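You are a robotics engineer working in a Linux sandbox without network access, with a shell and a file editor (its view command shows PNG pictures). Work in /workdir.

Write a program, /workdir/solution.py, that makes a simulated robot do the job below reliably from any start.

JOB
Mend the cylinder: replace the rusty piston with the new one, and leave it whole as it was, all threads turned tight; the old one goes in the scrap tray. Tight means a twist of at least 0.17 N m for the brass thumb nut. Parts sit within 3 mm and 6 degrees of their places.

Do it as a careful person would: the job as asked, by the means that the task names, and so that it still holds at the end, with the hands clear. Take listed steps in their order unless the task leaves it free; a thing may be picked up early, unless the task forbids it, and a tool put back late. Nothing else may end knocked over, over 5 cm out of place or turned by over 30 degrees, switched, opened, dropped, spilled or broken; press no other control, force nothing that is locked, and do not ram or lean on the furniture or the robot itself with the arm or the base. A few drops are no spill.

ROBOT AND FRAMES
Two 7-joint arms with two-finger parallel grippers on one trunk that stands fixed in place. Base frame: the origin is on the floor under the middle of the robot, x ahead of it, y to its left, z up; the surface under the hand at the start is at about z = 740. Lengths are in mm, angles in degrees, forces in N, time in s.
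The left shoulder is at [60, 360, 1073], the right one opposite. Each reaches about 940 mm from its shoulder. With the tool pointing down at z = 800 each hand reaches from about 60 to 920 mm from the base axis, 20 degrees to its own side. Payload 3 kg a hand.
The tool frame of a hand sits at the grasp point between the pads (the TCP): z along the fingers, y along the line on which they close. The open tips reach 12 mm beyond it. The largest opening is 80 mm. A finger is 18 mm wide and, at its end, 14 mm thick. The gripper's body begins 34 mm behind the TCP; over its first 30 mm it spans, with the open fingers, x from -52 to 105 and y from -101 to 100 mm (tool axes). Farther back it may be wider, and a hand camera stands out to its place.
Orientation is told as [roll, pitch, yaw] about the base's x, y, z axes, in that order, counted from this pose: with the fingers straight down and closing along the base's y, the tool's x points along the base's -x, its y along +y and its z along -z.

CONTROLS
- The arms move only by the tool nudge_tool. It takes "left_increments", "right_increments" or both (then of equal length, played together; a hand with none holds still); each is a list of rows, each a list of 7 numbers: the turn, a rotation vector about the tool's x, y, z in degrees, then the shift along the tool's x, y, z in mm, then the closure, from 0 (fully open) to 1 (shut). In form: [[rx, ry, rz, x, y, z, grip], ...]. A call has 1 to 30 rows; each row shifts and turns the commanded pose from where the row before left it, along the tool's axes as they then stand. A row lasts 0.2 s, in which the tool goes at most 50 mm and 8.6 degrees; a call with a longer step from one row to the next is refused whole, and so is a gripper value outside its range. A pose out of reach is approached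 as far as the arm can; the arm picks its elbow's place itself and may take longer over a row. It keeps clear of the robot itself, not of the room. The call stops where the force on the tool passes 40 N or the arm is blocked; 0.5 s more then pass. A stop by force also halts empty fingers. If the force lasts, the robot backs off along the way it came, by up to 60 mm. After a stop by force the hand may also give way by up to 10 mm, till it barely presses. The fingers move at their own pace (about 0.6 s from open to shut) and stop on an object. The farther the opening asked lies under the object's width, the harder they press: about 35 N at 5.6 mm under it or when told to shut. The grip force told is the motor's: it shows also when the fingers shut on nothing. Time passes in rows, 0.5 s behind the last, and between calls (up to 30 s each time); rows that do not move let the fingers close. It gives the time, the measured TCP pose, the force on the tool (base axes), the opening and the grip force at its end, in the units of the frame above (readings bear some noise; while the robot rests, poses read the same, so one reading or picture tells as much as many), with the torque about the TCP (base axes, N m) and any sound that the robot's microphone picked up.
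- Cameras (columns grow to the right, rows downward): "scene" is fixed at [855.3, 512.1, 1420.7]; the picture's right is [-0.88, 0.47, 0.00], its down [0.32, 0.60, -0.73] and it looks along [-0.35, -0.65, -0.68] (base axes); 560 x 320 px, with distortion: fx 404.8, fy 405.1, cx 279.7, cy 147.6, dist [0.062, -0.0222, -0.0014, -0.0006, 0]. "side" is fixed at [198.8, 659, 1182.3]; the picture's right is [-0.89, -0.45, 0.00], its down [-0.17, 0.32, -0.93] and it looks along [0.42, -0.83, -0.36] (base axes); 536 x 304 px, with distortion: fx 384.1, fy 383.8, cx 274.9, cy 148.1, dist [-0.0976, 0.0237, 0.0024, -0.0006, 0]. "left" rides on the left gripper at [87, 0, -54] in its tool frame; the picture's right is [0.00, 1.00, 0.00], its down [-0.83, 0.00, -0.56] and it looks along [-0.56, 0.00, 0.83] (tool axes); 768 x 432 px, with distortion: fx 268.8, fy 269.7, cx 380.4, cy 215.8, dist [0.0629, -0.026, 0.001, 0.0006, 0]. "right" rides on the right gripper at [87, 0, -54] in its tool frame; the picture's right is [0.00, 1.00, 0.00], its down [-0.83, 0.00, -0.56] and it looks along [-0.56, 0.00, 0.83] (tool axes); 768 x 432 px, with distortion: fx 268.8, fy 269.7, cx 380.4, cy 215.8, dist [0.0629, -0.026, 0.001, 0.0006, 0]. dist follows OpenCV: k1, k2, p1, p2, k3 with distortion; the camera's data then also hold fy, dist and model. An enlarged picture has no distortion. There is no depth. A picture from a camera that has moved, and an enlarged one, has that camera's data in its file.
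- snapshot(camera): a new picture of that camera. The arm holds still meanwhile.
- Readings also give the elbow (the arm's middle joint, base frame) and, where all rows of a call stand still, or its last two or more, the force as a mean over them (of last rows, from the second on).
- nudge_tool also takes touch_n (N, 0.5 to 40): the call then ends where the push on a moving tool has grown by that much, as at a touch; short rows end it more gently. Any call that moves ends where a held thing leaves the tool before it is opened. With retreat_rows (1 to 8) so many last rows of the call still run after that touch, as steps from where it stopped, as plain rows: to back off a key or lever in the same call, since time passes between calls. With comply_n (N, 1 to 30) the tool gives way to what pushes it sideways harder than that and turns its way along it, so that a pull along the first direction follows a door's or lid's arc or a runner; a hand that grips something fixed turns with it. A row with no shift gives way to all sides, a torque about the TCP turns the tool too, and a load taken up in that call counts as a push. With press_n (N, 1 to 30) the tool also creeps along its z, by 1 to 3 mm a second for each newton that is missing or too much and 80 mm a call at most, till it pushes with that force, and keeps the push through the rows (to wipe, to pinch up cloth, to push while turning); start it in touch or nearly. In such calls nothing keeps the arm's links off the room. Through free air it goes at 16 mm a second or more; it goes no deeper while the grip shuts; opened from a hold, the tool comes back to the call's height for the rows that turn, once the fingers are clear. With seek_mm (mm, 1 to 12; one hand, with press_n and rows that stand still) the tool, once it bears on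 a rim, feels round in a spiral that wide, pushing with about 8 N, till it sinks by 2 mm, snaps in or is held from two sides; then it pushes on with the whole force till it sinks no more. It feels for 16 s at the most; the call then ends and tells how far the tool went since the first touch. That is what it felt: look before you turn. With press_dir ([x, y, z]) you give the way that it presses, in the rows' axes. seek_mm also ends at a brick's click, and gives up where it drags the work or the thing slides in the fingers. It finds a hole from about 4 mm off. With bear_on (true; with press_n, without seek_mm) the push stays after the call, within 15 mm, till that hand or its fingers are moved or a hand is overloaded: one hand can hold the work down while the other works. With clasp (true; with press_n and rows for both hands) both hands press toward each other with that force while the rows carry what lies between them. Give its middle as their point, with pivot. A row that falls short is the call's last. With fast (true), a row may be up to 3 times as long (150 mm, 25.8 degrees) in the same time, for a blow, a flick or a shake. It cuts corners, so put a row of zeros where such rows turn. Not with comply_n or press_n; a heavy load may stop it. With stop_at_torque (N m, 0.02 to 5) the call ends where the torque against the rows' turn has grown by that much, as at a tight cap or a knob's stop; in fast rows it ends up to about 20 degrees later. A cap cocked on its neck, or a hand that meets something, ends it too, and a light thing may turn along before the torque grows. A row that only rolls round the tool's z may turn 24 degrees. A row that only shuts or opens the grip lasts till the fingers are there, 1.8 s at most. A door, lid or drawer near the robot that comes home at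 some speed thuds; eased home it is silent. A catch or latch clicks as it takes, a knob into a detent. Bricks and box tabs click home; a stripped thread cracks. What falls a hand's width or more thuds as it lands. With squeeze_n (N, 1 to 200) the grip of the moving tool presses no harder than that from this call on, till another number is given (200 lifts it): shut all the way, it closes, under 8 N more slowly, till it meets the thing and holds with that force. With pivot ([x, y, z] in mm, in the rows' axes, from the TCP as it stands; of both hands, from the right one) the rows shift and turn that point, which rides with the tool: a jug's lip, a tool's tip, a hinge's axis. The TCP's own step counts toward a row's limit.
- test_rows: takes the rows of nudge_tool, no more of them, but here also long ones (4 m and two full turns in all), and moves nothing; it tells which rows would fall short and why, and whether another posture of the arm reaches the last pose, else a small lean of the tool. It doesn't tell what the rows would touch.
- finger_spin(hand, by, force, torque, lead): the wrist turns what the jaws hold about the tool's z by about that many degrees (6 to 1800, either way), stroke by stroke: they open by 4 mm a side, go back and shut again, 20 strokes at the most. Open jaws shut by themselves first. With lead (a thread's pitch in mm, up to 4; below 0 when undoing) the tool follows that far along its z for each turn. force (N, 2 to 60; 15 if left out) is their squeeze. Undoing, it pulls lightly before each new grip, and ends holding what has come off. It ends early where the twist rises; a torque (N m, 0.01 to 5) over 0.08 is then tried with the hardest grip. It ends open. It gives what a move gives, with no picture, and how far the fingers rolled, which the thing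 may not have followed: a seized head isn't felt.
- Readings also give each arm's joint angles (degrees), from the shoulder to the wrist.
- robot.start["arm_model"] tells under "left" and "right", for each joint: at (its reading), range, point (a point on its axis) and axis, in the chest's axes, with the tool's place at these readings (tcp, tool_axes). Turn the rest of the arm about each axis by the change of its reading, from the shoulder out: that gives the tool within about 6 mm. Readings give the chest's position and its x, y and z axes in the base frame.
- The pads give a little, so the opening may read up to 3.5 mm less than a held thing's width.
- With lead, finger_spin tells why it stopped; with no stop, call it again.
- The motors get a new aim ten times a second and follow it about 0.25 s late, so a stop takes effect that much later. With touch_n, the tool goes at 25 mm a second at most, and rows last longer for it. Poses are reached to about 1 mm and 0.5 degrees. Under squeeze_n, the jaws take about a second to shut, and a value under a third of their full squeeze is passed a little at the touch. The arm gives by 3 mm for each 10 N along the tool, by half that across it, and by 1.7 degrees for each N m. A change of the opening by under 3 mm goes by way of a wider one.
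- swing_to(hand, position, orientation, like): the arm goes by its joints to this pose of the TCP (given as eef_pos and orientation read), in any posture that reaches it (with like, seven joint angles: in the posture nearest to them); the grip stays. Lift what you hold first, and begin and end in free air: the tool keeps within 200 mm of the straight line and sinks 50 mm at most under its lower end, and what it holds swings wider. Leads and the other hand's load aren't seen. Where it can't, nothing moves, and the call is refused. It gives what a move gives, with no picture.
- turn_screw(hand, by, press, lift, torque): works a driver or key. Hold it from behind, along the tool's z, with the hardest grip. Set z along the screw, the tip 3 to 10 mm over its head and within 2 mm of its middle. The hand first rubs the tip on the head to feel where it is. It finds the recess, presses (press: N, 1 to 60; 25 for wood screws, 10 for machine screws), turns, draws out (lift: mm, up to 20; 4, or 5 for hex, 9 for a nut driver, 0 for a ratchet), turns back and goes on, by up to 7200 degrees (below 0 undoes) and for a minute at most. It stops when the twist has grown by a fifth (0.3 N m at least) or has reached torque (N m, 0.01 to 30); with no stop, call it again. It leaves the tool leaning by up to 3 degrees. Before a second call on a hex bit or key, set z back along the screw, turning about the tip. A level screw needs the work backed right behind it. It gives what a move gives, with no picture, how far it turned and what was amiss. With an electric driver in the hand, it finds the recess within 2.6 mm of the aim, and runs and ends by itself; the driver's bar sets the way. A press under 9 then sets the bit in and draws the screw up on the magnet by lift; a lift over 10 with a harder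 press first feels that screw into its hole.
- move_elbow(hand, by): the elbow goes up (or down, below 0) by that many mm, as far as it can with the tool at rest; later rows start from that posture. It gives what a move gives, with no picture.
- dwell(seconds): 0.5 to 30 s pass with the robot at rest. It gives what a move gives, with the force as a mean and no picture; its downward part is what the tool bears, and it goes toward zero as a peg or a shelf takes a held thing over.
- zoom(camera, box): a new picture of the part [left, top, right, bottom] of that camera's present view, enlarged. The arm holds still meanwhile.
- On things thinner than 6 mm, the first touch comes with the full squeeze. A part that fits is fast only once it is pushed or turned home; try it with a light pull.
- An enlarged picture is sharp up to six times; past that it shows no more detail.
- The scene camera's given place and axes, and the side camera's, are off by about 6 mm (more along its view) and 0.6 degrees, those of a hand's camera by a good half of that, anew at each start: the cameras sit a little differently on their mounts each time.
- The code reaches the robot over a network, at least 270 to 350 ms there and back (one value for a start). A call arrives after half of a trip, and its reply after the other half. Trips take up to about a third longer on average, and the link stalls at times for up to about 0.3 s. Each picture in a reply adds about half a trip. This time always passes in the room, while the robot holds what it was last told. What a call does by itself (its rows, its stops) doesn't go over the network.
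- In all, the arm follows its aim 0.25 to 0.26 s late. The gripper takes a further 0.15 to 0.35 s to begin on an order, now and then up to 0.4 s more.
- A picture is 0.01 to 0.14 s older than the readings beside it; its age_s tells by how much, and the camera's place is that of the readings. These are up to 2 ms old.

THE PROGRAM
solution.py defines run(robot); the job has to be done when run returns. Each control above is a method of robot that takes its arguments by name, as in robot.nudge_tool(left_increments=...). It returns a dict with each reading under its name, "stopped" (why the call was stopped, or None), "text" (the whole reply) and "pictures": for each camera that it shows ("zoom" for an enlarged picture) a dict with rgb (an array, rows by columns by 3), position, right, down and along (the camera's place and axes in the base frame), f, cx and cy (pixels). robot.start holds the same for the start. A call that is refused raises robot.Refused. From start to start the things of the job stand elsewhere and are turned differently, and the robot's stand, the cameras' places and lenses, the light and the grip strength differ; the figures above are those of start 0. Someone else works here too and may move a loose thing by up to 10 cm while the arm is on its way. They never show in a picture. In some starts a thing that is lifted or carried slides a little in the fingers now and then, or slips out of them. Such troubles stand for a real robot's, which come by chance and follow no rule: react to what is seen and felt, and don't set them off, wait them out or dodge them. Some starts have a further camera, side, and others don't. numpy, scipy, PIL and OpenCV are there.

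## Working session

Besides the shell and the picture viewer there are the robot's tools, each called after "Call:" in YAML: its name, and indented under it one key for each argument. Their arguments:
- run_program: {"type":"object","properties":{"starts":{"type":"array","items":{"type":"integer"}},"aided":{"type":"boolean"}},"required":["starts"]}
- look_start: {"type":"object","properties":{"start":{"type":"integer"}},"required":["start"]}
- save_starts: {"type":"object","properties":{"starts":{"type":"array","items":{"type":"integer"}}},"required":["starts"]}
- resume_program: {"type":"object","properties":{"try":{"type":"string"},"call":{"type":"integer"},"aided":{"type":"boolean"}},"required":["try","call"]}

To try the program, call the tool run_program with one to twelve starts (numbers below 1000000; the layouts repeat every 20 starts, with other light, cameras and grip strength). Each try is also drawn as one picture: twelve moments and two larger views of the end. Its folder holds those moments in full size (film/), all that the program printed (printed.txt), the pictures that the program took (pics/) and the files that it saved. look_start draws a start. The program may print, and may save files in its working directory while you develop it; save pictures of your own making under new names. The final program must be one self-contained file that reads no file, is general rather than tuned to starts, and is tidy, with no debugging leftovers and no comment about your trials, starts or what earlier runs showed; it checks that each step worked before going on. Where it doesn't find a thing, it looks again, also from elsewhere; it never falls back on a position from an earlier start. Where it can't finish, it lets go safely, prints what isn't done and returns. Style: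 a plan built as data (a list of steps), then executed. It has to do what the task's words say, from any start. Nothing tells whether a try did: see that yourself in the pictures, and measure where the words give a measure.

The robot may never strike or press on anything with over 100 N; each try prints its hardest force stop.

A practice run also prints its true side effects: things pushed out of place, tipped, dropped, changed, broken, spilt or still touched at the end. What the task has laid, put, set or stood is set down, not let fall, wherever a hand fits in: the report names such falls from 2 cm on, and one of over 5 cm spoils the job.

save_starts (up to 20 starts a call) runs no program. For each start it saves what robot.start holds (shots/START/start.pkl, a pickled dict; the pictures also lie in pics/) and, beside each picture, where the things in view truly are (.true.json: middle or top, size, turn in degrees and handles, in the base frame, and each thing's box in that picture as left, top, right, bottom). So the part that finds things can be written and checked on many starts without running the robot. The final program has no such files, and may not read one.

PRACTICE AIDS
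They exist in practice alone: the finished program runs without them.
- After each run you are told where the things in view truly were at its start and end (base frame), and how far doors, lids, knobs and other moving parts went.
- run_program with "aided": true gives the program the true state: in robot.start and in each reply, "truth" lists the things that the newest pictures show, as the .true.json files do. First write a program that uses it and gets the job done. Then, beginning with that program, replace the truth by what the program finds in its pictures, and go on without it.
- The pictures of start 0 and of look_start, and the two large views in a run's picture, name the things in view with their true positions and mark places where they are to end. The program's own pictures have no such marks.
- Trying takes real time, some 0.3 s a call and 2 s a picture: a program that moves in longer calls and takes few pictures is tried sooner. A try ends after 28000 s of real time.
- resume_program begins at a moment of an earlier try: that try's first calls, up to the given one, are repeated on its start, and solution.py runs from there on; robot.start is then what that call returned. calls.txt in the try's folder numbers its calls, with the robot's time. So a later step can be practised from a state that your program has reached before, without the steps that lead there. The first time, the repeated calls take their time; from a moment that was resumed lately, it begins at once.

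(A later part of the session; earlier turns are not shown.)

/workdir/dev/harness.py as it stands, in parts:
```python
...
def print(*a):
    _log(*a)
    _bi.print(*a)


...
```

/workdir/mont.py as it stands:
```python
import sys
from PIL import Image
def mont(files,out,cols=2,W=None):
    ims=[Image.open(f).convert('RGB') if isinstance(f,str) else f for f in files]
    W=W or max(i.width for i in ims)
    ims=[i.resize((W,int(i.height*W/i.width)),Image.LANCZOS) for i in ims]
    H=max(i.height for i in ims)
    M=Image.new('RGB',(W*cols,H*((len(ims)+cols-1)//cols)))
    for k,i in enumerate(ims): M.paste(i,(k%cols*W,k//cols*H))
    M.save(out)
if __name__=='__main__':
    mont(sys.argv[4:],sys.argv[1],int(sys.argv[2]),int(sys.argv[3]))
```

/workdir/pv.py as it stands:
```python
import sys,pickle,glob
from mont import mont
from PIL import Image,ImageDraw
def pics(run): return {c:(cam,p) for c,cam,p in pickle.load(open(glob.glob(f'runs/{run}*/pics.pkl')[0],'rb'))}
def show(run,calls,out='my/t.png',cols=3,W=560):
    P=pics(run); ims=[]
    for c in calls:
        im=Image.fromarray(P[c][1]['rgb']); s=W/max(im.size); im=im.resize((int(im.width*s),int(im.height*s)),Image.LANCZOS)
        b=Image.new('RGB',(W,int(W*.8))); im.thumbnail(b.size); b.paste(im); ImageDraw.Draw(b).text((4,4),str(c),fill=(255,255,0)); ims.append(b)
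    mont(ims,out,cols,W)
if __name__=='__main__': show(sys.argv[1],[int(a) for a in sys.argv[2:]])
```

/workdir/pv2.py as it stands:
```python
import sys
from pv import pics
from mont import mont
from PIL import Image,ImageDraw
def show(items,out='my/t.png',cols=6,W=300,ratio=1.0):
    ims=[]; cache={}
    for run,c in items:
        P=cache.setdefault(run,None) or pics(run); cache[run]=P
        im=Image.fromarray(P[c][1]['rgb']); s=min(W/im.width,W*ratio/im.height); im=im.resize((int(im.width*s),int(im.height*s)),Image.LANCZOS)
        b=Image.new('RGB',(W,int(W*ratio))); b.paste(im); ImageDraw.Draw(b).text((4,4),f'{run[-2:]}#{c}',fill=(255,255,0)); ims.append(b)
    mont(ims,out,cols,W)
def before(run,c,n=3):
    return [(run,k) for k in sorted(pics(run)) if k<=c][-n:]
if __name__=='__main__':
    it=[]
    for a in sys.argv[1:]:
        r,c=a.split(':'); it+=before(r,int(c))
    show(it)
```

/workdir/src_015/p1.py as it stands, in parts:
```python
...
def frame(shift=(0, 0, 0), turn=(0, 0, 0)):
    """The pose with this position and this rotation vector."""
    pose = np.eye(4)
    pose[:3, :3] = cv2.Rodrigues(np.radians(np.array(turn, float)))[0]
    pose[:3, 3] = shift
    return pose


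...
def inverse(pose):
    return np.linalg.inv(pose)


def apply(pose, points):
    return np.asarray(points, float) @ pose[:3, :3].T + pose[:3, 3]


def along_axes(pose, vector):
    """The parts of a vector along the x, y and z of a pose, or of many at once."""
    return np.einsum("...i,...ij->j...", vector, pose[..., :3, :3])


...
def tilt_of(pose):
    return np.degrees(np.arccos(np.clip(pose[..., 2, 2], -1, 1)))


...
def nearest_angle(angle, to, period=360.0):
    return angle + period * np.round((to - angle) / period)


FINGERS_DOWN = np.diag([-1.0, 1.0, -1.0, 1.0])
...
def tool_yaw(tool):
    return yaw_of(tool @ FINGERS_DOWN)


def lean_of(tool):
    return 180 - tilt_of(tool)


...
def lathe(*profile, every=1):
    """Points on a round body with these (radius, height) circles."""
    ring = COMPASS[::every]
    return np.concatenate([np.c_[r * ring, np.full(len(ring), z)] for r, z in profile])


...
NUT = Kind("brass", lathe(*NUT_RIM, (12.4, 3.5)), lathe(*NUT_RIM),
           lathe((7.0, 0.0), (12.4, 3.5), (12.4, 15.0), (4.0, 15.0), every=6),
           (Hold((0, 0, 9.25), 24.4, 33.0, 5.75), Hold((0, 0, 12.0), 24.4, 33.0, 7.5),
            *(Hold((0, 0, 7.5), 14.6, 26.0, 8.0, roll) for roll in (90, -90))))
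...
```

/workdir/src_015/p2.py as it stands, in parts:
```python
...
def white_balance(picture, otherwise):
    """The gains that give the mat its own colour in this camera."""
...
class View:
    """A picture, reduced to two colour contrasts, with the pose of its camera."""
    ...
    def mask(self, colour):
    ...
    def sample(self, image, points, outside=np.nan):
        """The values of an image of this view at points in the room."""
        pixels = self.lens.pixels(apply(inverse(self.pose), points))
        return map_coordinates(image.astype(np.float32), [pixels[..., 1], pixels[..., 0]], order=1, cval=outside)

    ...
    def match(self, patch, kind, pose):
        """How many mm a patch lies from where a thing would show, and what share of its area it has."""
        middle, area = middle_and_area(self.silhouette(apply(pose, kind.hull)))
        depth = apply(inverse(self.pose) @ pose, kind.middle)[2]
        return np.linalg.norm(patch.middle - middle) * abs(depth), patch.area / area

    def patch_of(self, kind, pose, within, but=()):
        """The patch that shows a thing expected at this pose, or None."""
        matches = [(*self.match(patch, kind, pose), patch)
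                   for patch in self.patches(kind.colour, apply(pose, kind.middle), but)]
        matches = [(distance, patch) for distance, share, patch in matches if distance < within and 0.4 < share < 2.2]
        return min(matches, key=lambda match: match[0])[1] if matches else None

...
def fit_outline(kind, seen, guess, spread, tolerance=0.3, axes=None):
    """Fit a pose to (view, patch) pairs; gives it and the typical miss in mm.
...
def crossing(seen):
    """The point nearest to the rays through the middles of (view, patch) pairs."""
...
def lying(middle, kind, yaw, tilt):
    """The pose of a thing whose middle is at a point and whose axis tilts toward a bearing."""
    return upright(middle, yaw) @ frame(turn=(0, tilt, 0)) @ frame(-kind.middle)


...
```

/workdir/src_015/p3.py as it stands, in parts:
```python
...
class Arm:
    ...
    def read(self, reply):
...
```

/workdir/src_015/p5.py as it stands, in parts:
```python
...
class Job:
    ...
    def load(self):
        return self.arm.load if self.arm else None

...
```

View /workdir/my/t.png

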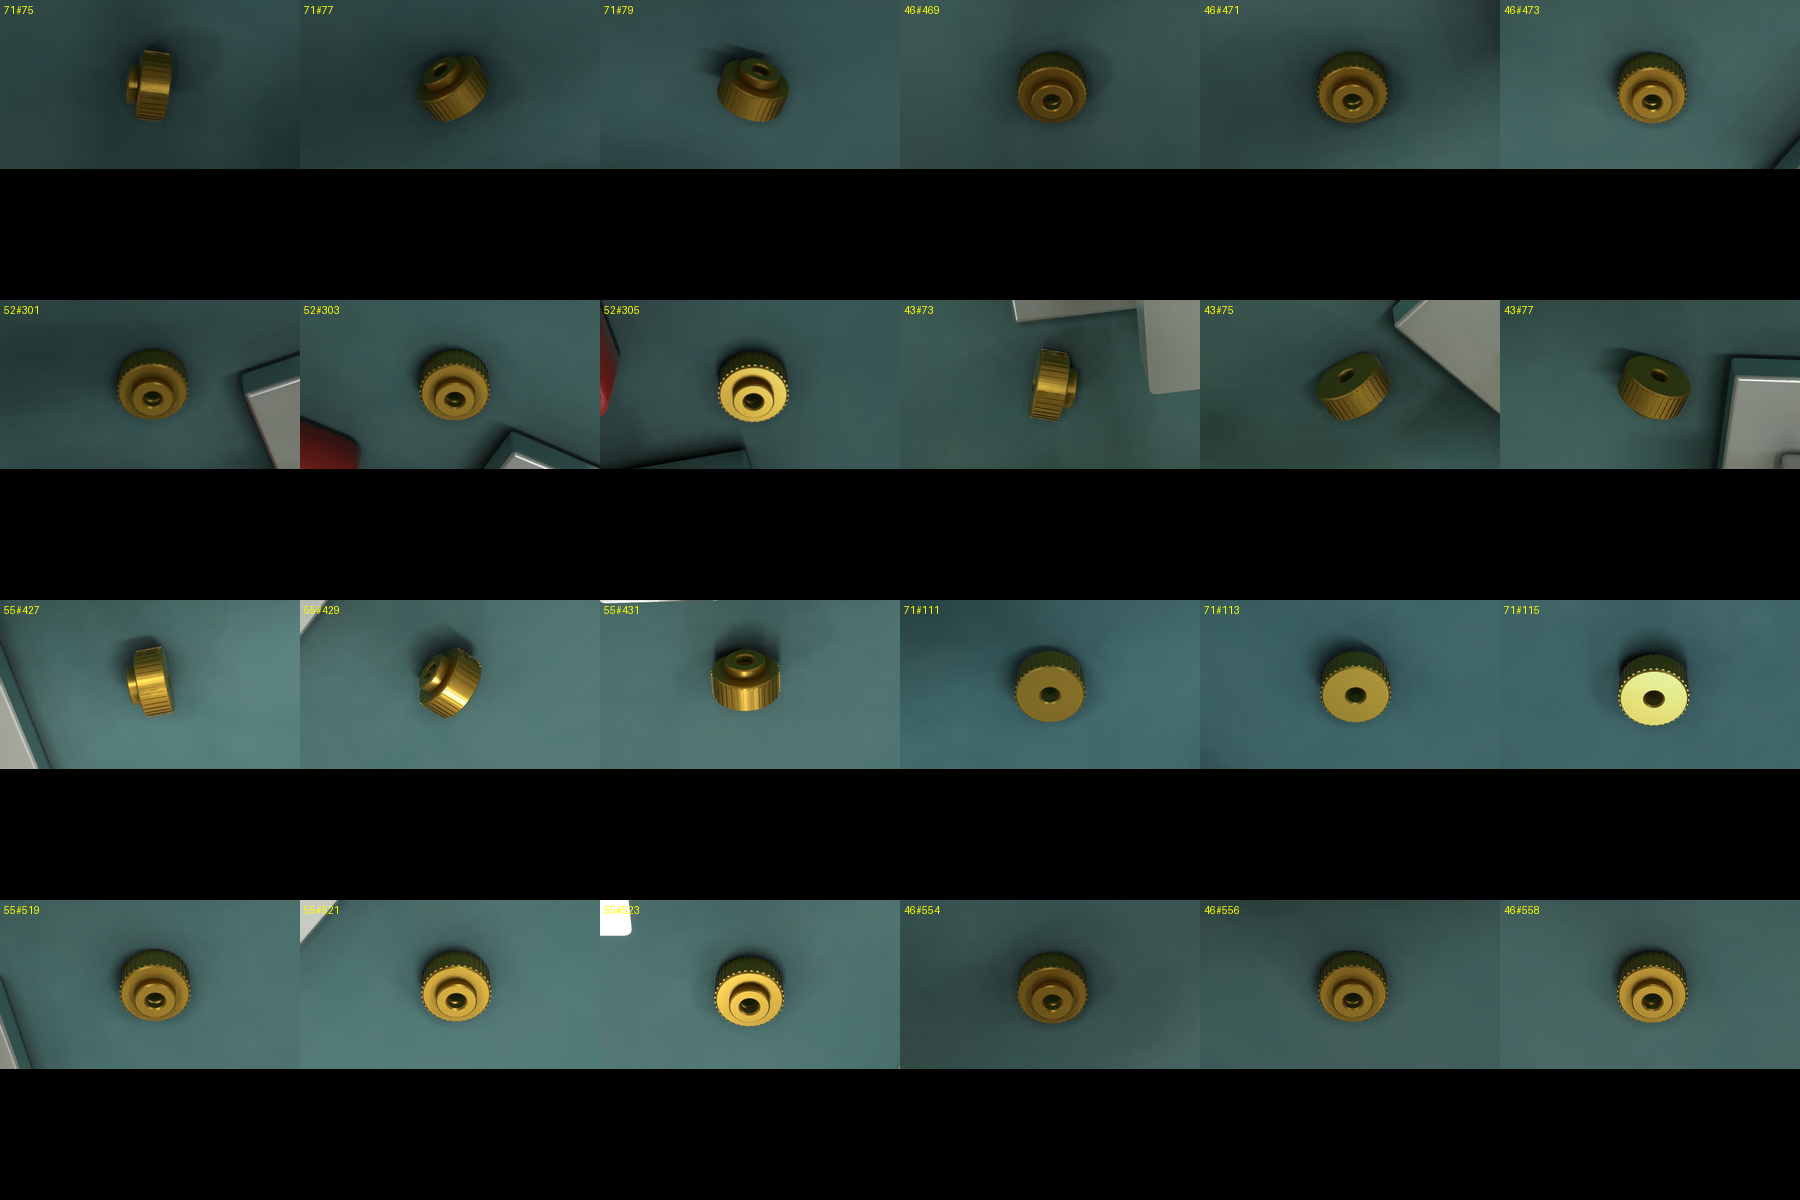

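```bash
cd /workdir && cat > t17.py <<'E'
import pickle,glob,sys,numpy as np,cv2
from pv import pics
from PIL import Image
exec(''.join(open(f).read() for f in sorted(glob.glob('src/p*.py'))))
np.set_printoptions(precision=2,suppress=True,linewidth=200)
import re
def arms(run):
    return pickle.load(open(glob.glob(f'runs/{run}*/state_3.pkl')[0],'rb'))[2]['arms']
_c={}
def views(run,c,n=3):
    if run not in _c: _c[run]=pics(run),arms(run)
    P,A=_c[run]; out=[]
    for k in [k for k in sorted(P) if k<=c][-n:]:
        cam,p=P[k]
        w=[j for j in sorted(P) if j<k and P[j][0]==cam and P[j][1]['rgb'].shape[1]==768 and 'dist' in P[j][1] and np.any(P[j][1]['dist'])]
        g=white_balance(P[w[-1]][1],A[cam]['gains'])
        v=View(p,g,A[cam]['correction']); v.rgb=p['rgb']; v.truth=p.get('truth'); out.append(v)
    return out
CASES=[('015_start71',79),('014_start46',473),('014_start52',305),('014_start43',77),('014_start55',431),('015_start71',115),('014_start55',523),('014_start46',558)]
if __name__=='__main__':
    rows=[]
    for run,c in CASES:
        row=[]
        for v in views(run,c):
            h,w=v.rgb.shape[:2]; s=slice(h//2-110,h//2+130),slice(w//2-110,w//2+130)
            y=np.clip(v.yellow*400,0,255).astype(np.uint8); m=v.mask('brass')*255
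            row+= [v.rgb[s], np.dstack([m,y,y//2])[s]]
        rows.append(np.hstack(row))
    Image.fromarray(np.vstack(rows)).resize((1200,1600)).save('my/t.png')
    v=views('015_start71',115)[-1]; h,w=v.rgb.shape[:2]
    print(v.rgb[h//2+10,w//2-50:w//2+60:12],v.yellow[h//2+10,w//2-50:w//2+60:12],v.warm[h//2+10,w//2-50:w//2+60:12])
E
python3 t17.py
```

```text
[[229 231 133]
 [229 232 136]
 [228 233 138]
 [229 235 141]
 [229 235 143]
 [229 237 144]
 [229 237 146]
 [229 237 147]
 [228 237 147]
 [229 237 147]] [0.28 0.28 0.27 0.26 0.26 0.26 0.25 0.25 0.25 0.25] [0.01 0.01 0.01 0.01 0.01 0.   0.   0.   0.   0.  ]
```

View /workdir/my/t.png

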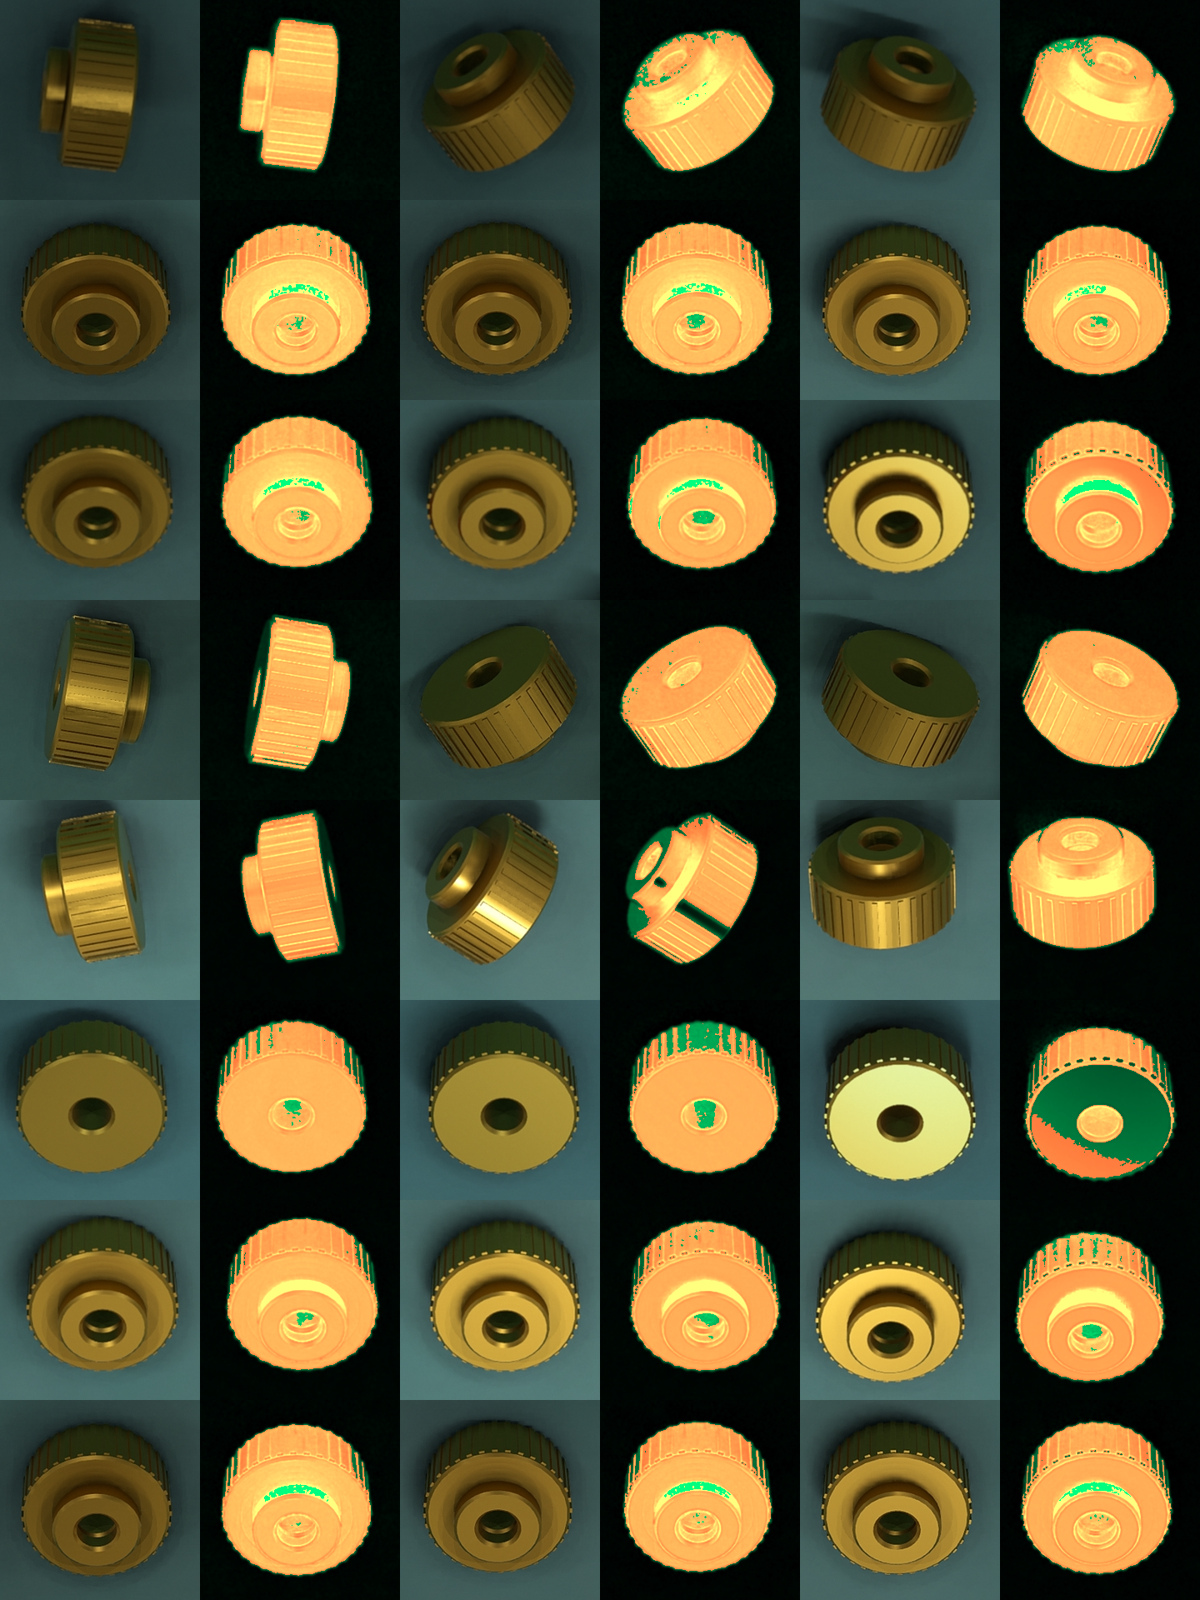

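```bash
cd /workdir && cat > t18.py <<'E'
import re,glob,numpy as np
exec(''.join(open(f).read() for f in sorted(glob.glob('src/p*.py'))))
np.set_printoptions(precision=1,suppress=True,linewidth=200)
def rows(f):
    for l in open(f):
        m=re.match(r'\s+#(\d+) t\S+ (\w) n.* p(\[.*?\]) o(\[.*?\]).* J(\[.*?\]) E(\[.*?\])',l)
        if m:
            p=frame(eval(m[3])); p[:3,:3]=Rotation.from_euler('xyz',eval(m[4]),degrees=True).as_matrix()
            yield int(m[1]),m[2],p@FINGERS_DOWN,np.array(eval(m[5])),np.array(eval(m[6]))
def unit(v): return v/np.linalg.norm(v,axis=-1,keepdims=True)
def forearm(S,tool,n=3):
    z=tool[...,:3,2]; hub=tool[...,:3,3]-207*z-S
    f=unit(hub*(1,1,0))-(0,0,0.6)
    for _ in range(n):
        w=hub-88*unit(np.cross(z,np.cross(f,z)))
        d=np.linalg.norm(w,axis=-1,keepdims=True)
        pitch=np.arcsin(w[...,2:]/d)-np.arccos(np.clip((393**2+d*d-327**2)/(2*393*d),-1,1))-0.212
        f=unit(w*(1,1,0))*np.cos(pitch)+np.sin(pitch)*(0,0,1)
    return f,w
if __name__=='__main__':
  out=[]
  for f in sorted(glob.glob('runs/015*/log.txt')):
    sw=[]
    for n,h,p,J,E in rows(f):
        side=1 if h=='r' else -1; S=np.array([60,-360*side,1073.])
        fa,w=forearm(S,p); z=p[:3,2]
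        j6=np.degrees(np.arccos(fa@z))
        x,y,_=along_axes(p,np.cross(fa,z)); j7=nearest_angle(side*np.degrees(np.arctan2(x,y)),J[6])
        e=E-S; a=unit(w); e=e-a*(e@a); up=unit(np.array([0,0,1])-a*a[2]); s=np.degrees(np.arctan2(e@np.cross(a,up),e@up))*side
        out.append((j6,J[5],j7,J[6],s,lean_of(p),J[3])); sw.append(s)
    print(f,np.percentile(sw,[0,5,50,95,100]))
  o=np.array(out); print('j6 err',np.percentile(o[:,0]-o[:,1],[0,5,50,95,100]),'j7 err',np.percentile(o[:,2]-o[:,3],[0,5,50,95,100]),'j4',o[:,6].min(),o[:,6].max(),'j6',o[:,1].min(),'j7',o[:,3].min(),o[:,3].max())
  print(o[o[:,5]>10][::2])
E
python3 t18.py; grep -h "did not get" -B3 runs/014_start4[246]/log.txt | cut -c1-330 | head -30
```

```text
runs/015_start60/log.txt [-18.4 -16.4   0.5  18.2  35.4]
runs/015_start61/log.txt [-15.1 -12.6   3.8  30.7  33. ]
runs/015_start62/log.txt [-18.7 -16.7   0.1  23.2  29.2]
runs/015_start63/log.txt [-21.   -7.   27.   50.7  55.9]
runs/015_start64/log.txt [-13.3 -12.1   3.8  30.3  31.9]
runs/015_start65/log.txt [-12.6 -11.3   4.8  31.6  45.5]
runs/015_start66/log.txt [-28.7 -26.5  -4.   12.6  25.4]
runs/015_start67/log.txt [-16.7 -13.3   0.1  13.5  20.5]
runs/015_start68/log.txt [-17.4 -14.8   1.7  29.7  31.5]
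runs/015_start69/log.txt [-24.5 -16.6  -2.5  24.   38.2]
runs/015_start70/log.txt [-17.1 -12.1   6.5  22.7  48.1]
runs/015_start71/log.txt [-6.3 -4.9  5.8 34.7 37. ]
j6 err [-22.3  -8.4  -0.7   0.2   0.7] j7 err [-150.8  -24.4   -2.2   14.1   49.9] j4 54.0 170.0 j6 0.0 j7 -195.0 112.0
[[  48.8   49.     0.7   -2.    -5.6   12.    62. ]
 [  44.3   45.    -0.5   -3.    -4.8   12.2   62. ]
 [  44.9   45.     0.5   -2.    -3.8   11.9   61. ]
 [  41.    41.    -5.4   -6.    -0.9   12.   101. ]
 [  34.5   35.    -6.4   -7.    -0.    12.   102. ]
 [  29.3   30.    -6.6   -8.    -1.2   12.   102. ]
 [  34.6   35.    -6.3   -8.    -1.6   11.9  102. ]
 [  14.9   15.    51.3   49.    -1.    14.1  114. ]
 [  15.9   16.    51.6   49.    -0.9   14.2  115. ]
 [  50.1   50.  -116.9 -117.     0.1   54.9  132. ]
 [  46.6   46.   -24.7  -24.     0.8   55.1  128. ]
 [  45.7   45.   -24.8  -24.     0.8   54.9  128. ]
 [  50.1   50.  -116.8 -117.    -0.2   54.8  132. ]]
  #87 t216.5 r n1 {'squeeze_n': 200.0} p[459.9, -201.3, 784.2] o[-0.1, -30.1, 75.2] F[-0.54, -1.3, 3.13] Tz0.01 op23.9 j7 -7.4
  #88 t217.9 r n3 {'touch_n': 9.0} p[458.9, -204.7, 791.9] o[-0.1, -29.9, 75.2] F[-0.1, -0.6, -0.3] Tz0.0 op23.9 j7 -9.4
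  #89 t224.9 r n17  p[417.4, -289.9, 864.7] o[0.2, -29.6, 14.9] F[-0.4, 0.1, -0.5] Tz0.03 op23.9 j7 -39.0
Setback while trying to take off the first nut: the right arm did not get where it was going.
  #90 t226.4 r n3  p[416.1, -291.0, 916.2] o[0.2, -29.5, 14.9] F[0.3, 0.1, -1.2] Tz0.02 op23.9 j7 -63.9
  #91 t228.9 r n8  p[399.5, -235.7, 965.6] o[0.1, -14.3, 21.6] F[1.2, 0.1, -0.4] Tz-0.02 op23.9 j7 -163.8
Setback while trying to take off the first nut: the right arm did not get where it was going.
  #92 t230.0 r n3  p[398.5, -235.5, 965.2] o[0.0, -14.3, 21.6] F[0.6, 0.4, -0.6] Tz0.02 op23.9 j7 -163.4
Setback while trying to take off the first nut: the right arm did not get where it was going.
  #93 t231.9 r n7  p[397.4, -264.4, 925.3] o[-0.1, -27.7, 16.2] F[0.3, 0.3, -0.1] Tz-0.02 op23.9 j7 -90.4
While stopping: the right arm did not get where it was going
  #94 t234.3 r n11  p[390.3, -297.9, 1022.5] o[0.0, -23.7, 13.7] F[-0.4, -0.2, -0.7] Tz0.03 op23.9 j7 -164.7
While stopping: the right arm did not get where it was going
--
  #725 t1543.3 r n1 {'squeeze_n': 200.0} p[499.9, 70.0, 767.6] o[0.0, 0.0, -14.7] F[0.17, -0.03, -0.05] Tz-0.03 op23.8 j7 100.4
  #726 t1544.8 r n3 {'touch_n': 9.0} p[499.8, 70.0, 776.4] o[0.0, 0.1, -14.7] F[0.1, 0.3, -1.1] Tz-0.01 op23.8 j7 100.4
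  #727 t1548.6 r n16  p[583.5, 68.0, 917.4] o[0.1, -0.2, 21.6] F[-1.0, 0.7, 0.0] Tz0.0 op24.0 j7 53.8
Setback while trying to fit first nut again 1: the right arm did not get where it was going.
  #728 t1550.0 r n9  p[586.8, 66.9, 918.6] o[0.1, -0.3, 25.3] F[0.8, 0.4, -0.9] Tz0.02 op24.0 j7 49.8
While stopping: the right arm did not get where it was going
  #729 t1551.3 r n22  p[587.9, 64.6, 968.4] o[0.1, -0.4, 24.6] F[-0.2, 0.4, -0.4] Tz-0.01 op24.0 j7 48.3
While stopping: the right arm did not get where it was going
```

```bash
cd /workdir && cat > t19.py <<'E'
from t18 import *
for f in sorted(glob.glob('runs/015*/log.txt')):
    for n,h,p,J,E in rows(f):
        if J[3]>165 or J[5]<18 or J[6]>108 or J[6]<-190: print(f[9:16],n,h,p[:3,3],round(tool_yaw(p)),J,E)
print()
for n,h,p,J,E in rows('runs/015_start63/log.txt'):
    side=1 if h=='r' else -1; S=np.array([60,-360*side,1073.]); fa,w=forearm(S,p)
    e=E-S; a=unit(w); e=e-a*(e@a); up=unit(np.array([0,0,1])-a*a[2]); s=np.degrees(np.arctan2(e@np.cross(a,up),e@up))*side
    print(f'{n}{h}:{s:.0f}/{J[6]}',end=' ')
E
python3 t19.py | cut -c1-3500 | tail -50
```

```text
start66 212 l [533.5 197.7 867. ] 152 [  35   13  -15  137    6   30 -193] [ 192  291 1365]
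start66 214 l [533.4 197.8 866.5] 151 [  34   13  -15  137    6   30 -194] [ 196  292 1361]
start66 217 l [533.9 197.2 866.6] 152 [  36   13  -16  137    7   30 -194] [ 194  292 1361]
start66 221 l [533.4 197.4 867.2] 152 [  36   13  -16  137    7   31 -194] [ 193  293 1365]
start66 229 l [377.8 310.6 822.8] -15 [ 64  -2 -57 170  -5  12  -3] [ 140  355 1390]
start66 231 l [380.9 310.2 766.6] -15 [ 44  18 -21 160  63   7 -54] [ 201  262 1349]
start66 232 l [379.3 310.1 766.5] -16 [ 44  18 -20 160  65   6 -55] [ 200  263 1351]
start66 233 l [379.3 310.  766.5] -16 [ 44  18 -20 160  65   6 -55] [ 200  263 1351]
start66 234 l [379.2 309.7 775.5] -16 [ 47  15 -24 162  59   7 -50] [ 192  269 1359]
start66 249 l [548.3 284.  867.1] 161 [  13   12   -4  139    1   30 -191] [ 200  333 1366]
start66 253 l [549.  283.9 868.1] 161 [  10   11   -1  139    0   30 -191] [ 200  339 1368]
start67 108 l [481.  269.7 774.8] -15 [ 26  20 -10 148  17  12 -16] [ 236  290 1338]
start67 109 l [480.7 270.5 766.4] -15 [ 24  22  -8 148  18  11 -17] [ 242  294 1337]
start67 110 l [480.7 270.5 766.4] -15 [ 24  22  -8 148  18  11 -17] [ 242  294 1337]
start67 245 l [482.1 271.8 767.5] -15 [ 31  23 -14 147  26  12 -22] [ 236  276 1336]
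start67 246 l [481.  270.5 767.2] -15 [ 31  23 -14 147  26  12 -22] [ 236  276 1336]
start67 247 l [481.1 270.4 767.2] -15 [ 31  23 -14 147  26  12 -22] [ 236  276 1336]
start67 248 l [480.8 270.7 776.1] -15 [ 32  21 -16 148  25  13 -21] [ 231  278 1340]
start69 74 l [398.7  31.6 776.2] -45 [ 54  24  -8 141  13  16 -10] [ 186  203 1328]
start69 75 l [399.8  31.  767.2] -45 [ 54  25  -7 140  13  15 -11] [ 191  199 1324]
start69 76 l [399.7  31.  767.1] -45 [ 54  25  -7 140  13  15 -11] [ 191  199 1324]
start69 127 l [441.2 148.3 779.1] -30 [ 49  21 -16 147  23  14 -18] [ 198  235 1343]
start69 128 l [440.1 148.4 773.2] -30 [ 48  22 -14 147  24  13 -19] [ 202  232 1336]
start69 129 l [440.1 147.3 773.4] -30 [ 49  22 -15 147  24  14 -18] [ 202  231 1335]
start69 184 l [441.6 148.3 772.6] -29 [ 54  23 -19 146  31  15 -24] [ 200  220 1336]
start69 185 l [440.6 148.7 772.6] -30 [ 54  23 -19 146  32  14 -24] [ 197  217 1336]
start69 186 l [440.1 147.8 772.8] -29 [ 55  23 -19 146  31  14 -23] [ 195  218 1333]
start69 187 l [440.4 148.2 782.2] -29 [ 56  21 -21 147  29  15 -21] [ 186  221 1339]
start69 204 l [399.5  30.2 766.8] -45 [ 65  27 -16 139  26  17 -20] [ 171  178 1318]
start69 205 l [398.8  31.7 767.1] -45 [ 65  26 -16 139  26  17 -20] [ 171  181 1324]
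start69 206 l [399.8  31.3 765.9] -45 [ 65  27 -16 139  26  16 -20] [ 173  177 1321]
start69 207 l [400.4  30.9 766. ] -45 [ 65  27 -16 139  26  16 -20] [ 170  179 1322]
start69 208 l [398.9  30.6 775.5] -45 [ 66  25 -18 140  25  17 -19] [ 168  182 1328]
start70 107 l [439.7 149.8 771.9] 0 [ 54  23 -19 146  31  14   7] [ 197  218 1335]
start70 108 l [439.2 150.5 766.8] 0 [ 53  24 -18 146  32  14   6] [ 197  214 1331]
start70 109 l [439.2 150.4 766.8] 0 [ 53  24 -18 146  32  13   5] [ 197  214 1331]
start70 122 l [399.3 229.5 829.5] -15 [ 63   3 -40 162   8  16   0] [ 142  313 1386]
start70 124 l [400.6 229.2 777.2] -15 [ 51  16 -20 158  40   9 -23] [ 186  250 1355]
start70 125 l [400.2 229.8 773.6] -15 [ 50  17 -19 157  41   8 -24] [ 187  250 1351]
start70 126 l [400.3 229.7 773.7] -15 [ 50  17 -19 157  41   8 -24] [ 187  250 1351]
start70 127 l [399.5 228.4 828.1] -15 [ 67   4 -44 162  10  15   0] [ 143  307 1384]
start70 195 r [ 438.9 -168.3  766.1] -30 [ 17  22   7 149 -14  10  67] [ 242 -294 1338]
start70 196 r [ 440.3 -169.   767.4] -31 [ 18  21   6 149 -14  10  68] [ 239 -293 1337]
start70 197 r [ 440.  -168.9  766.5] -31 [ 18  21   6 149 -14  10  68] [ 240 -294 1337]
start70 198 r [ 440.1 -170.1  775.2] -31 [ 17  20   7 150 -14  11  68] [ 231 -296 1344]
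start71 85 l [575.8  -8.5 771.2] -7 [ 36  39  -1 114 -22  15  49] [ 275  206 1267]
start71 86 l [575.7  -8.6 771.1] -7 [ 36  39  -2 114 -23  15  49] [ 277  207 1265]
start71 87 l [573.8  -8.7 780. ] -7 [ 36  38  -1 115 -23  16  49] [ 270  209 1271]

1r:12/-13 2l:-3/42 4l:-2/-3 6l:1/-10 8l:4/-60 10l:1/66 12l:3/14 14l:15/-11 15r:3/2 17r:8/18 19r:4/67 21r:14/-52 23r:7/-5 25r:-5/-4 27r:5/52 29r:4/-45 31r:6/58 33r:9/8 35r:15/-43 37r:-6/-5 39r:-5/-5 40r:9/5 42r:13/9 43r:5/104 44r:5/104 45r:5/104 46r:38/-157 47r:5/104 48r:37/-158 49r:5/104 50r:37/-158 51r:5/104 52r:37/-159 53r:5/104 54r:5/103 55r:4/104 56r:37/-158 57r:5/104 58r:5/104 59r:37/-158 60r:4/104 61r:37/-159 62r:4/104 63r:4/103 64r:5/104 65r:4/104 66r:36/-158 67r:36/-158 68r:35/-159 70r:5/10 71r:13/23 73r:15/32 74r:15/33 75r:16/32 76r:13/23 78r:-10/-10 80r:26/21 82r:27/23 83r:27/23 84r:15/110 85r:14/111 86r:54/-155 87r:14/111 88r:15/111 89r:55/-154 90r:14/111 91r:55/-155 92r:14/112 93r:55/-155 94r:15/112 95r:16/111 96r:55/-155 97r:16/112 98r:55/-154 99r:16/112 100r:15/112 101r:55/-155 102r:16/112 103r:15/112 104r:56/-154 105r:56/-155 106r:54/-155 108r:35/16 110r:37/16 111r:36/16 112r:37/16 113r:36/16 115r:-12/-10 117r:-12/-11 118r:26/-25 120r:29/-22 121r:29/-22 122r:26/-25 124r:21/-11 126r:22/-7 127r:23/-7 128r:23/-7 129r:21/-12 131r:-13/-11 133r:-13/-11 134r:25/19 136r:27/22 137r:26/22 138r:27/22 139r:27/22 140r:24/19 141r:12/7 143r:14/12 144r:15/13 145r:15/13 146r:10/6 147r:-20/34 149r:-7/-57 151r:4/58 153r:1/1 155r:5/-49 157r:-15/-14 159r:31/12 161r:34/13 162r:34/14 163r:34/14 164r:33/13 166r:24/18 169r:27/21 170r:27/21 171r:28/23 172r:28/23 173r:28/23 174r:26/20 175r:-16/-15 177r:-16/-15 178r:25/-8 180r:27/-4 181r:26/-4 182r:26/-4 183r:27/-4 185r:30/-23 188r:31/-22 189r:30/-22 190r:32/-20 191r:32/-19 192r:32/-19 193r:29/-23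 194r:-17/-15 196r:-18/-15 197r:16/-32 199r:20/-23 200r:20/-23 201r:20/-23 202r:20/-25 204r:36/-155 207r:37/-153 208r:38/-153 209r:36/-149 210r:6/104 211r:37/-158 212r:38/-157 213r:38/-158 214r:5/104 215r:37/-158 216r:5/105 217r:38/-158 218r:5/104 219r:37/-158 220r:5/103 221r:37/-159 222r:5/105 223r:38/-159 224r:37/-158 225r:5/104 226r:37/-158 227r:37/-158 228r:19/-43 229r:19/-43 230r:16/-47 232r:-8/-7 234r:32/14 236r:33/14 237r:32/14 238r:33/15 239r:32/15 240r:32/15 242r:50/-161 245r:51/-161 246r:51/-160 247r:50/-160 248r:50/-159 249r:11/108 250r:50/-156 251r:51/-156 252r:11/108 253r:51/-157 254r:11/109 255r:50/-157 256r:50/-156 257r:10/108 258r:51/-156 259r:11/108 260r:51/-156 261r:50/-156 262r:11/108 263r:51/-157 264r:12/109 265r:50/-156 266r:34/-48 267r:34/-48 268r:33/-51 270r:31/-80 272r:33/-76 273r:33/-76 274r:23/-7 275r:25/-30 276r:25/-30 277r:22/-34 279r:36/-80 281r:37/-78 282r:38/-78 283r:32/-38 284r:32/-38 285r:30/-40 287r:30/-81 289r:32/-77 290r:31/-75 291r:31/-73 292r:30/-72 293r:30/-70 294r:30/-68 295r:30/-66 296r:30/-65 297r:29/-63 298r:29/-61 299r:29/-60 300r:28/-58 301r:28/-56 302r:28/-56 303r:24/-60 305r:35/-81 307r:36/-79 308r:36/-79 309r:37/-78 310r:37/-76 311r:37/-75 312r:36/-73 313r:36/-71 314r:35/-70 315r:35/-68 316r:34/-66 317r:35/-64 318r:34/-62 319r:34/-60 320r:34/-58 321r:34/-57 322r:33/-55 323r:33/-53 324r:33/-53 325r:30/-55 327r:-21/-39 
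```

```bash
cd /workdir && cat > t20.py <<'E'
# all 3-view examinations of nuts in aided runs: whole-silhouette fits and bore contrast
from t17 import *
from dataclasses import replace
import time
WH=lathe((7.5,0.0),(11.8,3.5),(12.4,4.3),(12.4,14.2),(11.8,15.0))
WHOLE=replace(NUT,hull=WH,core=WH)
def cases():
    for f in sorted(glob.glob('runs/01[245]*/log.txt')):
        run=f.split('/')[1]; last=0; prev=''
        L=open(f).read().split('\n')
        for i,l in enumerate(L):
            m=re.match(r'\s+#(\d+) zoom',l)
            if m: last=int(m[1])
            if 'measure: brass' in l and 'None' not in l and 'nut' in L[i+1]:
                yield run,last,np.array(re.search(r'n\d \[(.*?)\]',l)[1].split(),float),float(re.search(r'tilt (\S+)',l)[1])
def bore(seen,pose):
    total=0
    for view,_ in seen:
        end=15.0*(apply(inverse(pose),view.pose[:3,3])[2]>0)
        b,f=(view.sample(view.light,apply(pose,lathe((r,end))),0.0).mean() for r in (2.2,5.2))
        total+=(f-b)/(f+b+1)
    return total/len(seen)
if __name__=='__main__':
  done=set()
  for run,c,p,t in cases():
    key=(run,tuple((p/4).round()))
    if key in done: continue
    done.add(key)
    vs=views(run,c); g=frame(p) if t<1 else frame(p-(0,0,9))
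    seen=[(v,v.patch_of(NUT,g,20)) for v in vs]; seen=[s for s in seen if s[1]]
    if len(seen)<2: print(run,c,'few'); continue
    mid=crossing(seen)
    tr=[x for x in (vs[-1].truth or []) if 'nut' in x['name'] and 'centre' in x and np.linalg.norm(x['centre']-mid)<12]
    up,m0=fit_outline(WHOLE,seen,lying(mid,WHOLE,0,0),(20,20,20,0,0,0))
    fits=sorted([fit_outline(WHOLE,seen,lying(mid,WHOLE,yaw,tilt),(20,20,20,60,60,0)) for yaw in range(0,360,60) for tilt in (30,80)],key=lambda f:f[1])
    p1,m1=fits[0]; fl=lambda p:p@frame((0,0,18.5),(0,180,0))
    m2=fit_outline(WHOLE,seen,fl(p1),(20,20,20,60,60,0))[1]
    print(run[-2:],c,len(seen),'true',[(x['tilt'],x['centre'][2]) for x in tr],f'| up miss {m0:.2f} z {up[2,3]:.1f} bore {bore(seen,up):.2f}/{bore(seen,fl(up)):.2f} | free miss {m1:.2f}/{m2:.2f} tilt {tilt_of(p1):.0f} bore {bore(seen,p1):.2f}/{bore(seen,fl(p1)):.2f}',[(apply(p1,(0,0,7.5))-x['centre']).round(1) for x in tr],flush=True)
    _=[t for t in list(__import__('t17')._c) if t!=run and __import__('t17')._c.pop(t)]
E
timeout 560 python3 t20.py
```

```text
25 83 2 true [(0, 775.0)] | up miss 0.23 z 767.9 bore 0.55/0.08 | free miss 0.23/0.22 tilt 2 bore 0.56/0.10 [array([0.4, 0.2, 0.4])]
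32 83 3 true [(0, 759.0)] | up miss 0.16 z 752.5 bore 0.45/0.03 | free miss 0.16/0.16 tilt 1 bore 0.45/0.02 [array([-0.1, -0.8,  1. ])]
32 270 3 true [(90, 765.0)] | up miss 1.21 z 755.1 bore -0.03/-0.00 | free miss 0.24/0.70 tilt 87 bore 0.19/-0.07 [array([ 0.5, -1.2, -0.1])]
32 307 2 true [(0, 759.0)] | up miss 0.32 z 753.3 bore 0.54/0.10 | free miss 0.32/0.32 tilt 0 bore 0.54/0.09 [array([ 0. , -0.3,  1.8])]
39 244 3 true [(90, 765.0)] | up miss 1.63 z 754.2 bore -0.10/-0.17 | free miss 0.25/0.65 tilt 87 bore 0.10/-0.06 [array([ 1. , -0.3, -0.8])]
39 280 3 true [(0, 759.0)] | up miss 0.18 z 752.4 bore 0.44/0.04 | free miss 0.18/0.18 tilt 1 bore 0.44/0.04 [array([-0.7,  0.2,  0.9])]
41 81 3 true [(0, 775.0)] | up miss 0.17 z 769.4 bore 0.24/-0.01 | free miss 0.16/0.16 tilt 2 bore 0.24/-0.01 [array([0. , 0.5, 1.9])]
41 106 3 true [(0, 759.0)] | up miss 0.14 z 752.2 bore 0.58/0.10 | free miss 0.14/0.13 tilt 1 bore 0.58/0.10 [array([0.9, 0.3, 0.8])]
42 112 3 true [(0, 775.0)] | up miss 0.16 z 768.3 bore 0.36/0.01 | free miss 0.16/0.16 tilt 1 bore 0.36/0.01 [array([-0.1, -1. ,  0.8])]
43 77 3 true [(90, 765.0)] | up miss 1.05 z 755.9 bore -0.04/-0.03 | free miss 0.29/0.48 tilt 93 bore 0.05/0.00 [array([-1. , -0.5, -0.2])]
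43 89 3 true [(90, 765.0)] | up miss 1.16 z 755.5 bore -0.03/-0.03 | free miss 0.34/0.51 tilt 93 bore 0.04/0.01 [array([-1. , -0.4, -0.4])]
44 80 3 true [(0, 775.0)] | up miss 0.34 z 768.5 bore 0.40/0.02 | free miss 0.33/0.34 tilt 2 bore 0.40/0.03 [array([-0.4,  0.1,  1. ])]
46 112 3 true [(0, 861.0)] | up miss 0.17 z 855.0 bore 0.46/0.06 | free miss 0.16/0.16 tilt 0 bore 0.46/0.07 [array([-0.2,  1. ,  1.5])]
46 256 3 true [(0, 759.0)] | up miss 0.16 z 752.9 bore 0.53/0.09 | free miss 0.16/0.16 tilt 1 bore 0.53/0.09 [array([-0. ,  0.6,  1.4])]
46 277 3 true [(0, 759.0)] | up miss 0.26 z 752.8 bore 0.53/0.10 | free miss 0.26/0.26 tilt 1 bore 0.53/0.09 [array([0.2, 0.4, 1.3])]
46 298 3 true [(0, 759.0)] | up miss 0.16 z 752.8 bore 0.52/0.09 | free miss 0.15/0.15 tilt 1 bore 0.52/0.09 [array([0.3, 1.1, 1.3])]
46 390 3 true [(0, 775.0)] | up miss 0.19 z 769.0 bore 0.27/0.02 | free miss 0.17/0.17 tilt 2 bore 0.27/0.02 [array([-0.5,  0.2,  1.5])]
46 414 3 true [(0, 759.0)] | up miss 0.23 z 752.8 bore 0.54/0.11 | free miss 0.22/0.22 tilt 1 bore 0.54/0.10 [array([-0.4,  1. ,  1.3])]
46 435 3 true [(0, 759.0)] | up miss 0.20 z 753.0 bore 0.51/0.09 | free miss 0.20/0.20 tilt 1 bore 0.51/0.08 [array([-0.1,  0.3,  1.5])]
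46 473 3 true [(180, 759.0)] | up miss 0.21 z 748.7 bore 0.20/0.44 | free miss 0.20/0.20 tilt 1 bore 0.23/0.44 [array([-0.2,  0.9, -2.8])]
46 497 3 true [(180, 759.0)] | up miss 0.37 z 749.0 bore 0.19/0.42 | free miss 0.37/0.37 tilt 0 bore 0.18/0.42 [array([-0.4,  0.3, -2.6])]
46 521 2 true [(180, 775.0)] | up miss 0.20 z 764.3 bore 0.19/0.55 | free miss 0.18/0.18 tilt 2 bore 0.11/0.55 [array([ 0.1,  0.6, -3.3])]
46 558 3 true [(180, 759.0)] | up miss 0.23 z 748.8 bore 0.18/0.54 | free miss 0.24/0.23 tilt 1 bore 0.19/0.54 [array([ 0.3,  0.2, -2.7])]
46 605 3 true [(180, 759.0)] | up miss 0.15 z 749.2 bore 0.16/0.62 | free miss 0.14/0.14 tilt 1 bore 0.17/0.62 [array([ 0.1,  0. , -2.3])]
46 653 3 true [(180, 759.0)] | up miss 0.17 z 749.3 bore 0.15/0.62 | free miss 0.16/0.16 tilt 1 bore 0.17/0.62 [array([-0.6,  0.6, -2.2])]
46 676 3 true [(180, 759.0)] | up miss 0.16 z 749.1 bore 0.14/0.63 | free miss 0.15/0.15 tilt 1 bore 0.16/0.62 [array([-0.5,  0.3, -2.4])]
46 698 3 true [(180, 759.0)] | up miss 0.19 z 749.2 bore 0.15/0.63 | free miss 0.19/0.19 tilt 1 bore 0.18/0.62 [array([ 0.1,  0.2, -2.3])]
46 721 3 true [(180, 759.0)] | up miss 0.17 z 748.8 bore 0.16/0.61 | free miss 0.16/0.17 tilt 1 bore 0.17/0.61 [array([ 0. , -0. , -2.7])]
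48 77 3 true [(0, 861.0)] | up miss 0.27 z 853.9 bore 0.44/0.03 | free miss 0.26/0.27 tilt 1 bore 0.44/0.03 [array([ 0.6, -0.2,  0.4])]
48 260 3 true [(0, 775.0)] | up miss 0.20 z 768.3 bore 0.25/-0.01 | free miss 0.19/0.19 tilt 1 bore 0.25/-0.02 [array([ 0.3, -0.1,  0.8])]
49 113 3 true [(0, 775.0)] | up miss 0.30 z 768.7 bore 0.27/0.00 | free miss 0.30/0.30 tilt 1 bore 0.26/-0.00 [array([-0.1, -0.1,  1.2])]
49 138 3 true [(0, 759.0)] | up miss 0.20 z 752.8 bore 0.63/0.11 | free miss 0.18/0.18 tilt 2 bore 0.62/0.11 [array([ 0.1, -0.2,  1.3])]
52 82 3 true [(0, 759.0)] | up miss 0.17 z 752.7 bore 0.45/0.03 | free miss 0.17/0.17 tilt 1 bore 0.44/0.02 [array([-0.1,  0.2,  1.2])]
52 131 3 true [(0, 759.0)] | up miss 0.19 z 752.7 bore 0.49/0.07 | free miss 0.17/0.17 tilt 1 bore 0.49/0.06 [array([-0.3,  0.2,  1.2])]
52 305 3 true [(180, 759.0)] | up miss 0.31 z 749.6 bore 0.14/0.59 | free miss 0.28/0.28 tilt 3 bore 0.14/0.59 [array([-0.1,  0.2, -1.9])]
52 321 3 true [(180, 759.0)] | up miss 0.15 z 749.1 bore 0.15/0.61 | free miss 0.13/0.13 tilt 2 bore 0.19/0.60 [array([-0.7,  0.1, -2.4])]
52 345 3 true [(180, 759.0)] | up miss 0.22 z 749.7 bore 0.16/0.60 | free miss 0.19/0.19 tilt 3 bore 0.19/0.59 [array([-0.1,  0.2, -1.8])]
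52 369 3 true [(180, 759.0)] | up miss 0.22 z 749.6 bore 0.15/0.61 | free miss 0.19/0.18 tilt 2 bore 0.19/0.61 [array([-0.8, -0.3, -1.9])]
52 394 3 true [(180, 759.0)] | up miss 0.17 z 749.5 bore 0.16/0.60 | free miss 0.16/0.16 tilt 2 bore 0.19/0.60 [array([-0.3,  0.4, -1.9])]
55 79 3 true [(0, 759.0)] | up miss 0.14 z 752.7 bore 0.45/0.03 | free miss 0.14/0.14 tilt 0 bore 0.45/0.03 [array([ 0.6, -0.7,  1.2])]
55 307 2 true [(0, 775.0)] | up miss 0.17 z 768.7 bore 0.39/0.03 | free miss 0.16/0.16 tilt 1 bore 0.39/0.02 [array([-0.1, -0.6,  1.2])]
55 331 3 true [(0, 759.0)] | up miss 0.24 z 752.5 bore 0.44/0.03 | free miss 0.23/0.24 tilt 1 bore 0.44/0.03 [array([ 0.4, -0.7,  0.9])]
55 346 3 true [(0, 759.0)] | up miss 0.15 z 752.3 bore 0.44/0.03 | free miss 0.15/0.16 tilt 1 bore 0.44/0.03 [array([ 0.7, -0.7,  0.8])]
55 405 2 true [(0, 759.0)] | up miss 0.17 z 753.1 bore 0.55/0.08 | free miss 0.16/0.17 tilt 1 bore 0.55/0.07 [array([0. , 0. , 1.6])]
55 431 3 true [(90, 765.0)] | up miss 1.18 z 755.5 bore -0.15/-0.18 | free miss 0.26/0.59 tilt 85 bore 0.18/-0.05 [array([-0.5,  0.4,  0.2])]
55 500 3 true [(90, 764.0)] | up miss 1.52 z 754.9 bore -0.09/-0.18 | free miss 0.45/0.90 tilt 91 bore 0.15/-0.06 [array([0. , 0.3, 0.8])]
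55 523 3 true [(180, 759.0)] | up miss 0.30 z 749.2 bore 0.13/0.61 | free miss 0.28/0.29 tilt 3 bore 0.16/0.60 [array([-0.4, -0.1, -2.3])]
55 546 3 true [(180, 759.0)] | up miss 0.23 z 748.9 bore 0.14/0.59 | free miss 0.22/0.22 tilt 2 bore 0.17/0.59 [array([-0.5, -0.4, -2.5])]
55 570 3 true [(180, 759.0)] | up miss 0.22 z 749.1 bore 0.15/0.59 | free miss 0.22/0.22 tilt 1 bore 0.17/0.59 [array([-0. ,  0.2, -2.4])]
55 594 3 true [(180, 759.0)] | up miss 0.30 z 749.1 bore 0.15/0.58 | free miss 0.28/0.28 tilt 2 bore 0.16/0.58 [array([ 0.2, -0.4, -2.4])]
55 643 3 true [(180, 759.0)] | up miss 0.20 z 748.5 bore 0.19/0.45 | free miss 0.20/0.20 tilt 1 bore 0.19/0.45 [array([ 0.4,  0. , -3. ])]
55 667 3 true [(180, 759.0)] | up miss 0.17 z 748.5 bore 0.18/0.46 | free miss 0.16/0.16 tilt 1 bore 0.18/0.46 [array([-0.2,  0. , -3. ])]
55 712 3 true [(180, 759.0)] | up miss 0.13 z 748.6 bore 0.19/0.46 | free miss 0.13/0.13 tilt 0 bore 0.19/0.46 [array([ 0.4, -0.1, -2.9])]
71 79 3 true [] | up miss 1.60 z 755.8 bore -0.08/0.05 | free miss 0.38/0.77 tilt 87 bore 0.13/-0.18 []
71 115 2 true [] | up miss 0.19 z 753.1 bore 0.57/0.08 | free miss 0.16/0.16 tilt 3 bore 0.55/0.04 []
71 158 3 true [] | up miss 0.32 z 753.1 bore 0.53/0.07 | free miss 0.28/0.28 tilt 3 bore 0.52/0.07 []
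71 264 3 true [] | up miss 0.30 z 752.9 bore 0.46/0.03 | free miss 0.27/0.27 tilt 2 bore 0.45/0.03 []
```

```bash
cd /workdir && python3 pv2.py 014_start40:153 014_start41:183 014_start49:176 014_start52:154; grep -h "NOT FOUND cover" runs/014*/printed.txt | sort | uniq -c
```

```text
      3 NOT FOUND cover ([534.0, 204.0, 765.0], 180, 70.0)
      3 NOT FOUND cover ([571.0, -57.0, 767.0], 172, -4.0)
      3 NOT FOUND cover ([713.0, 117.0, 765.0], 180, -49.0)
```

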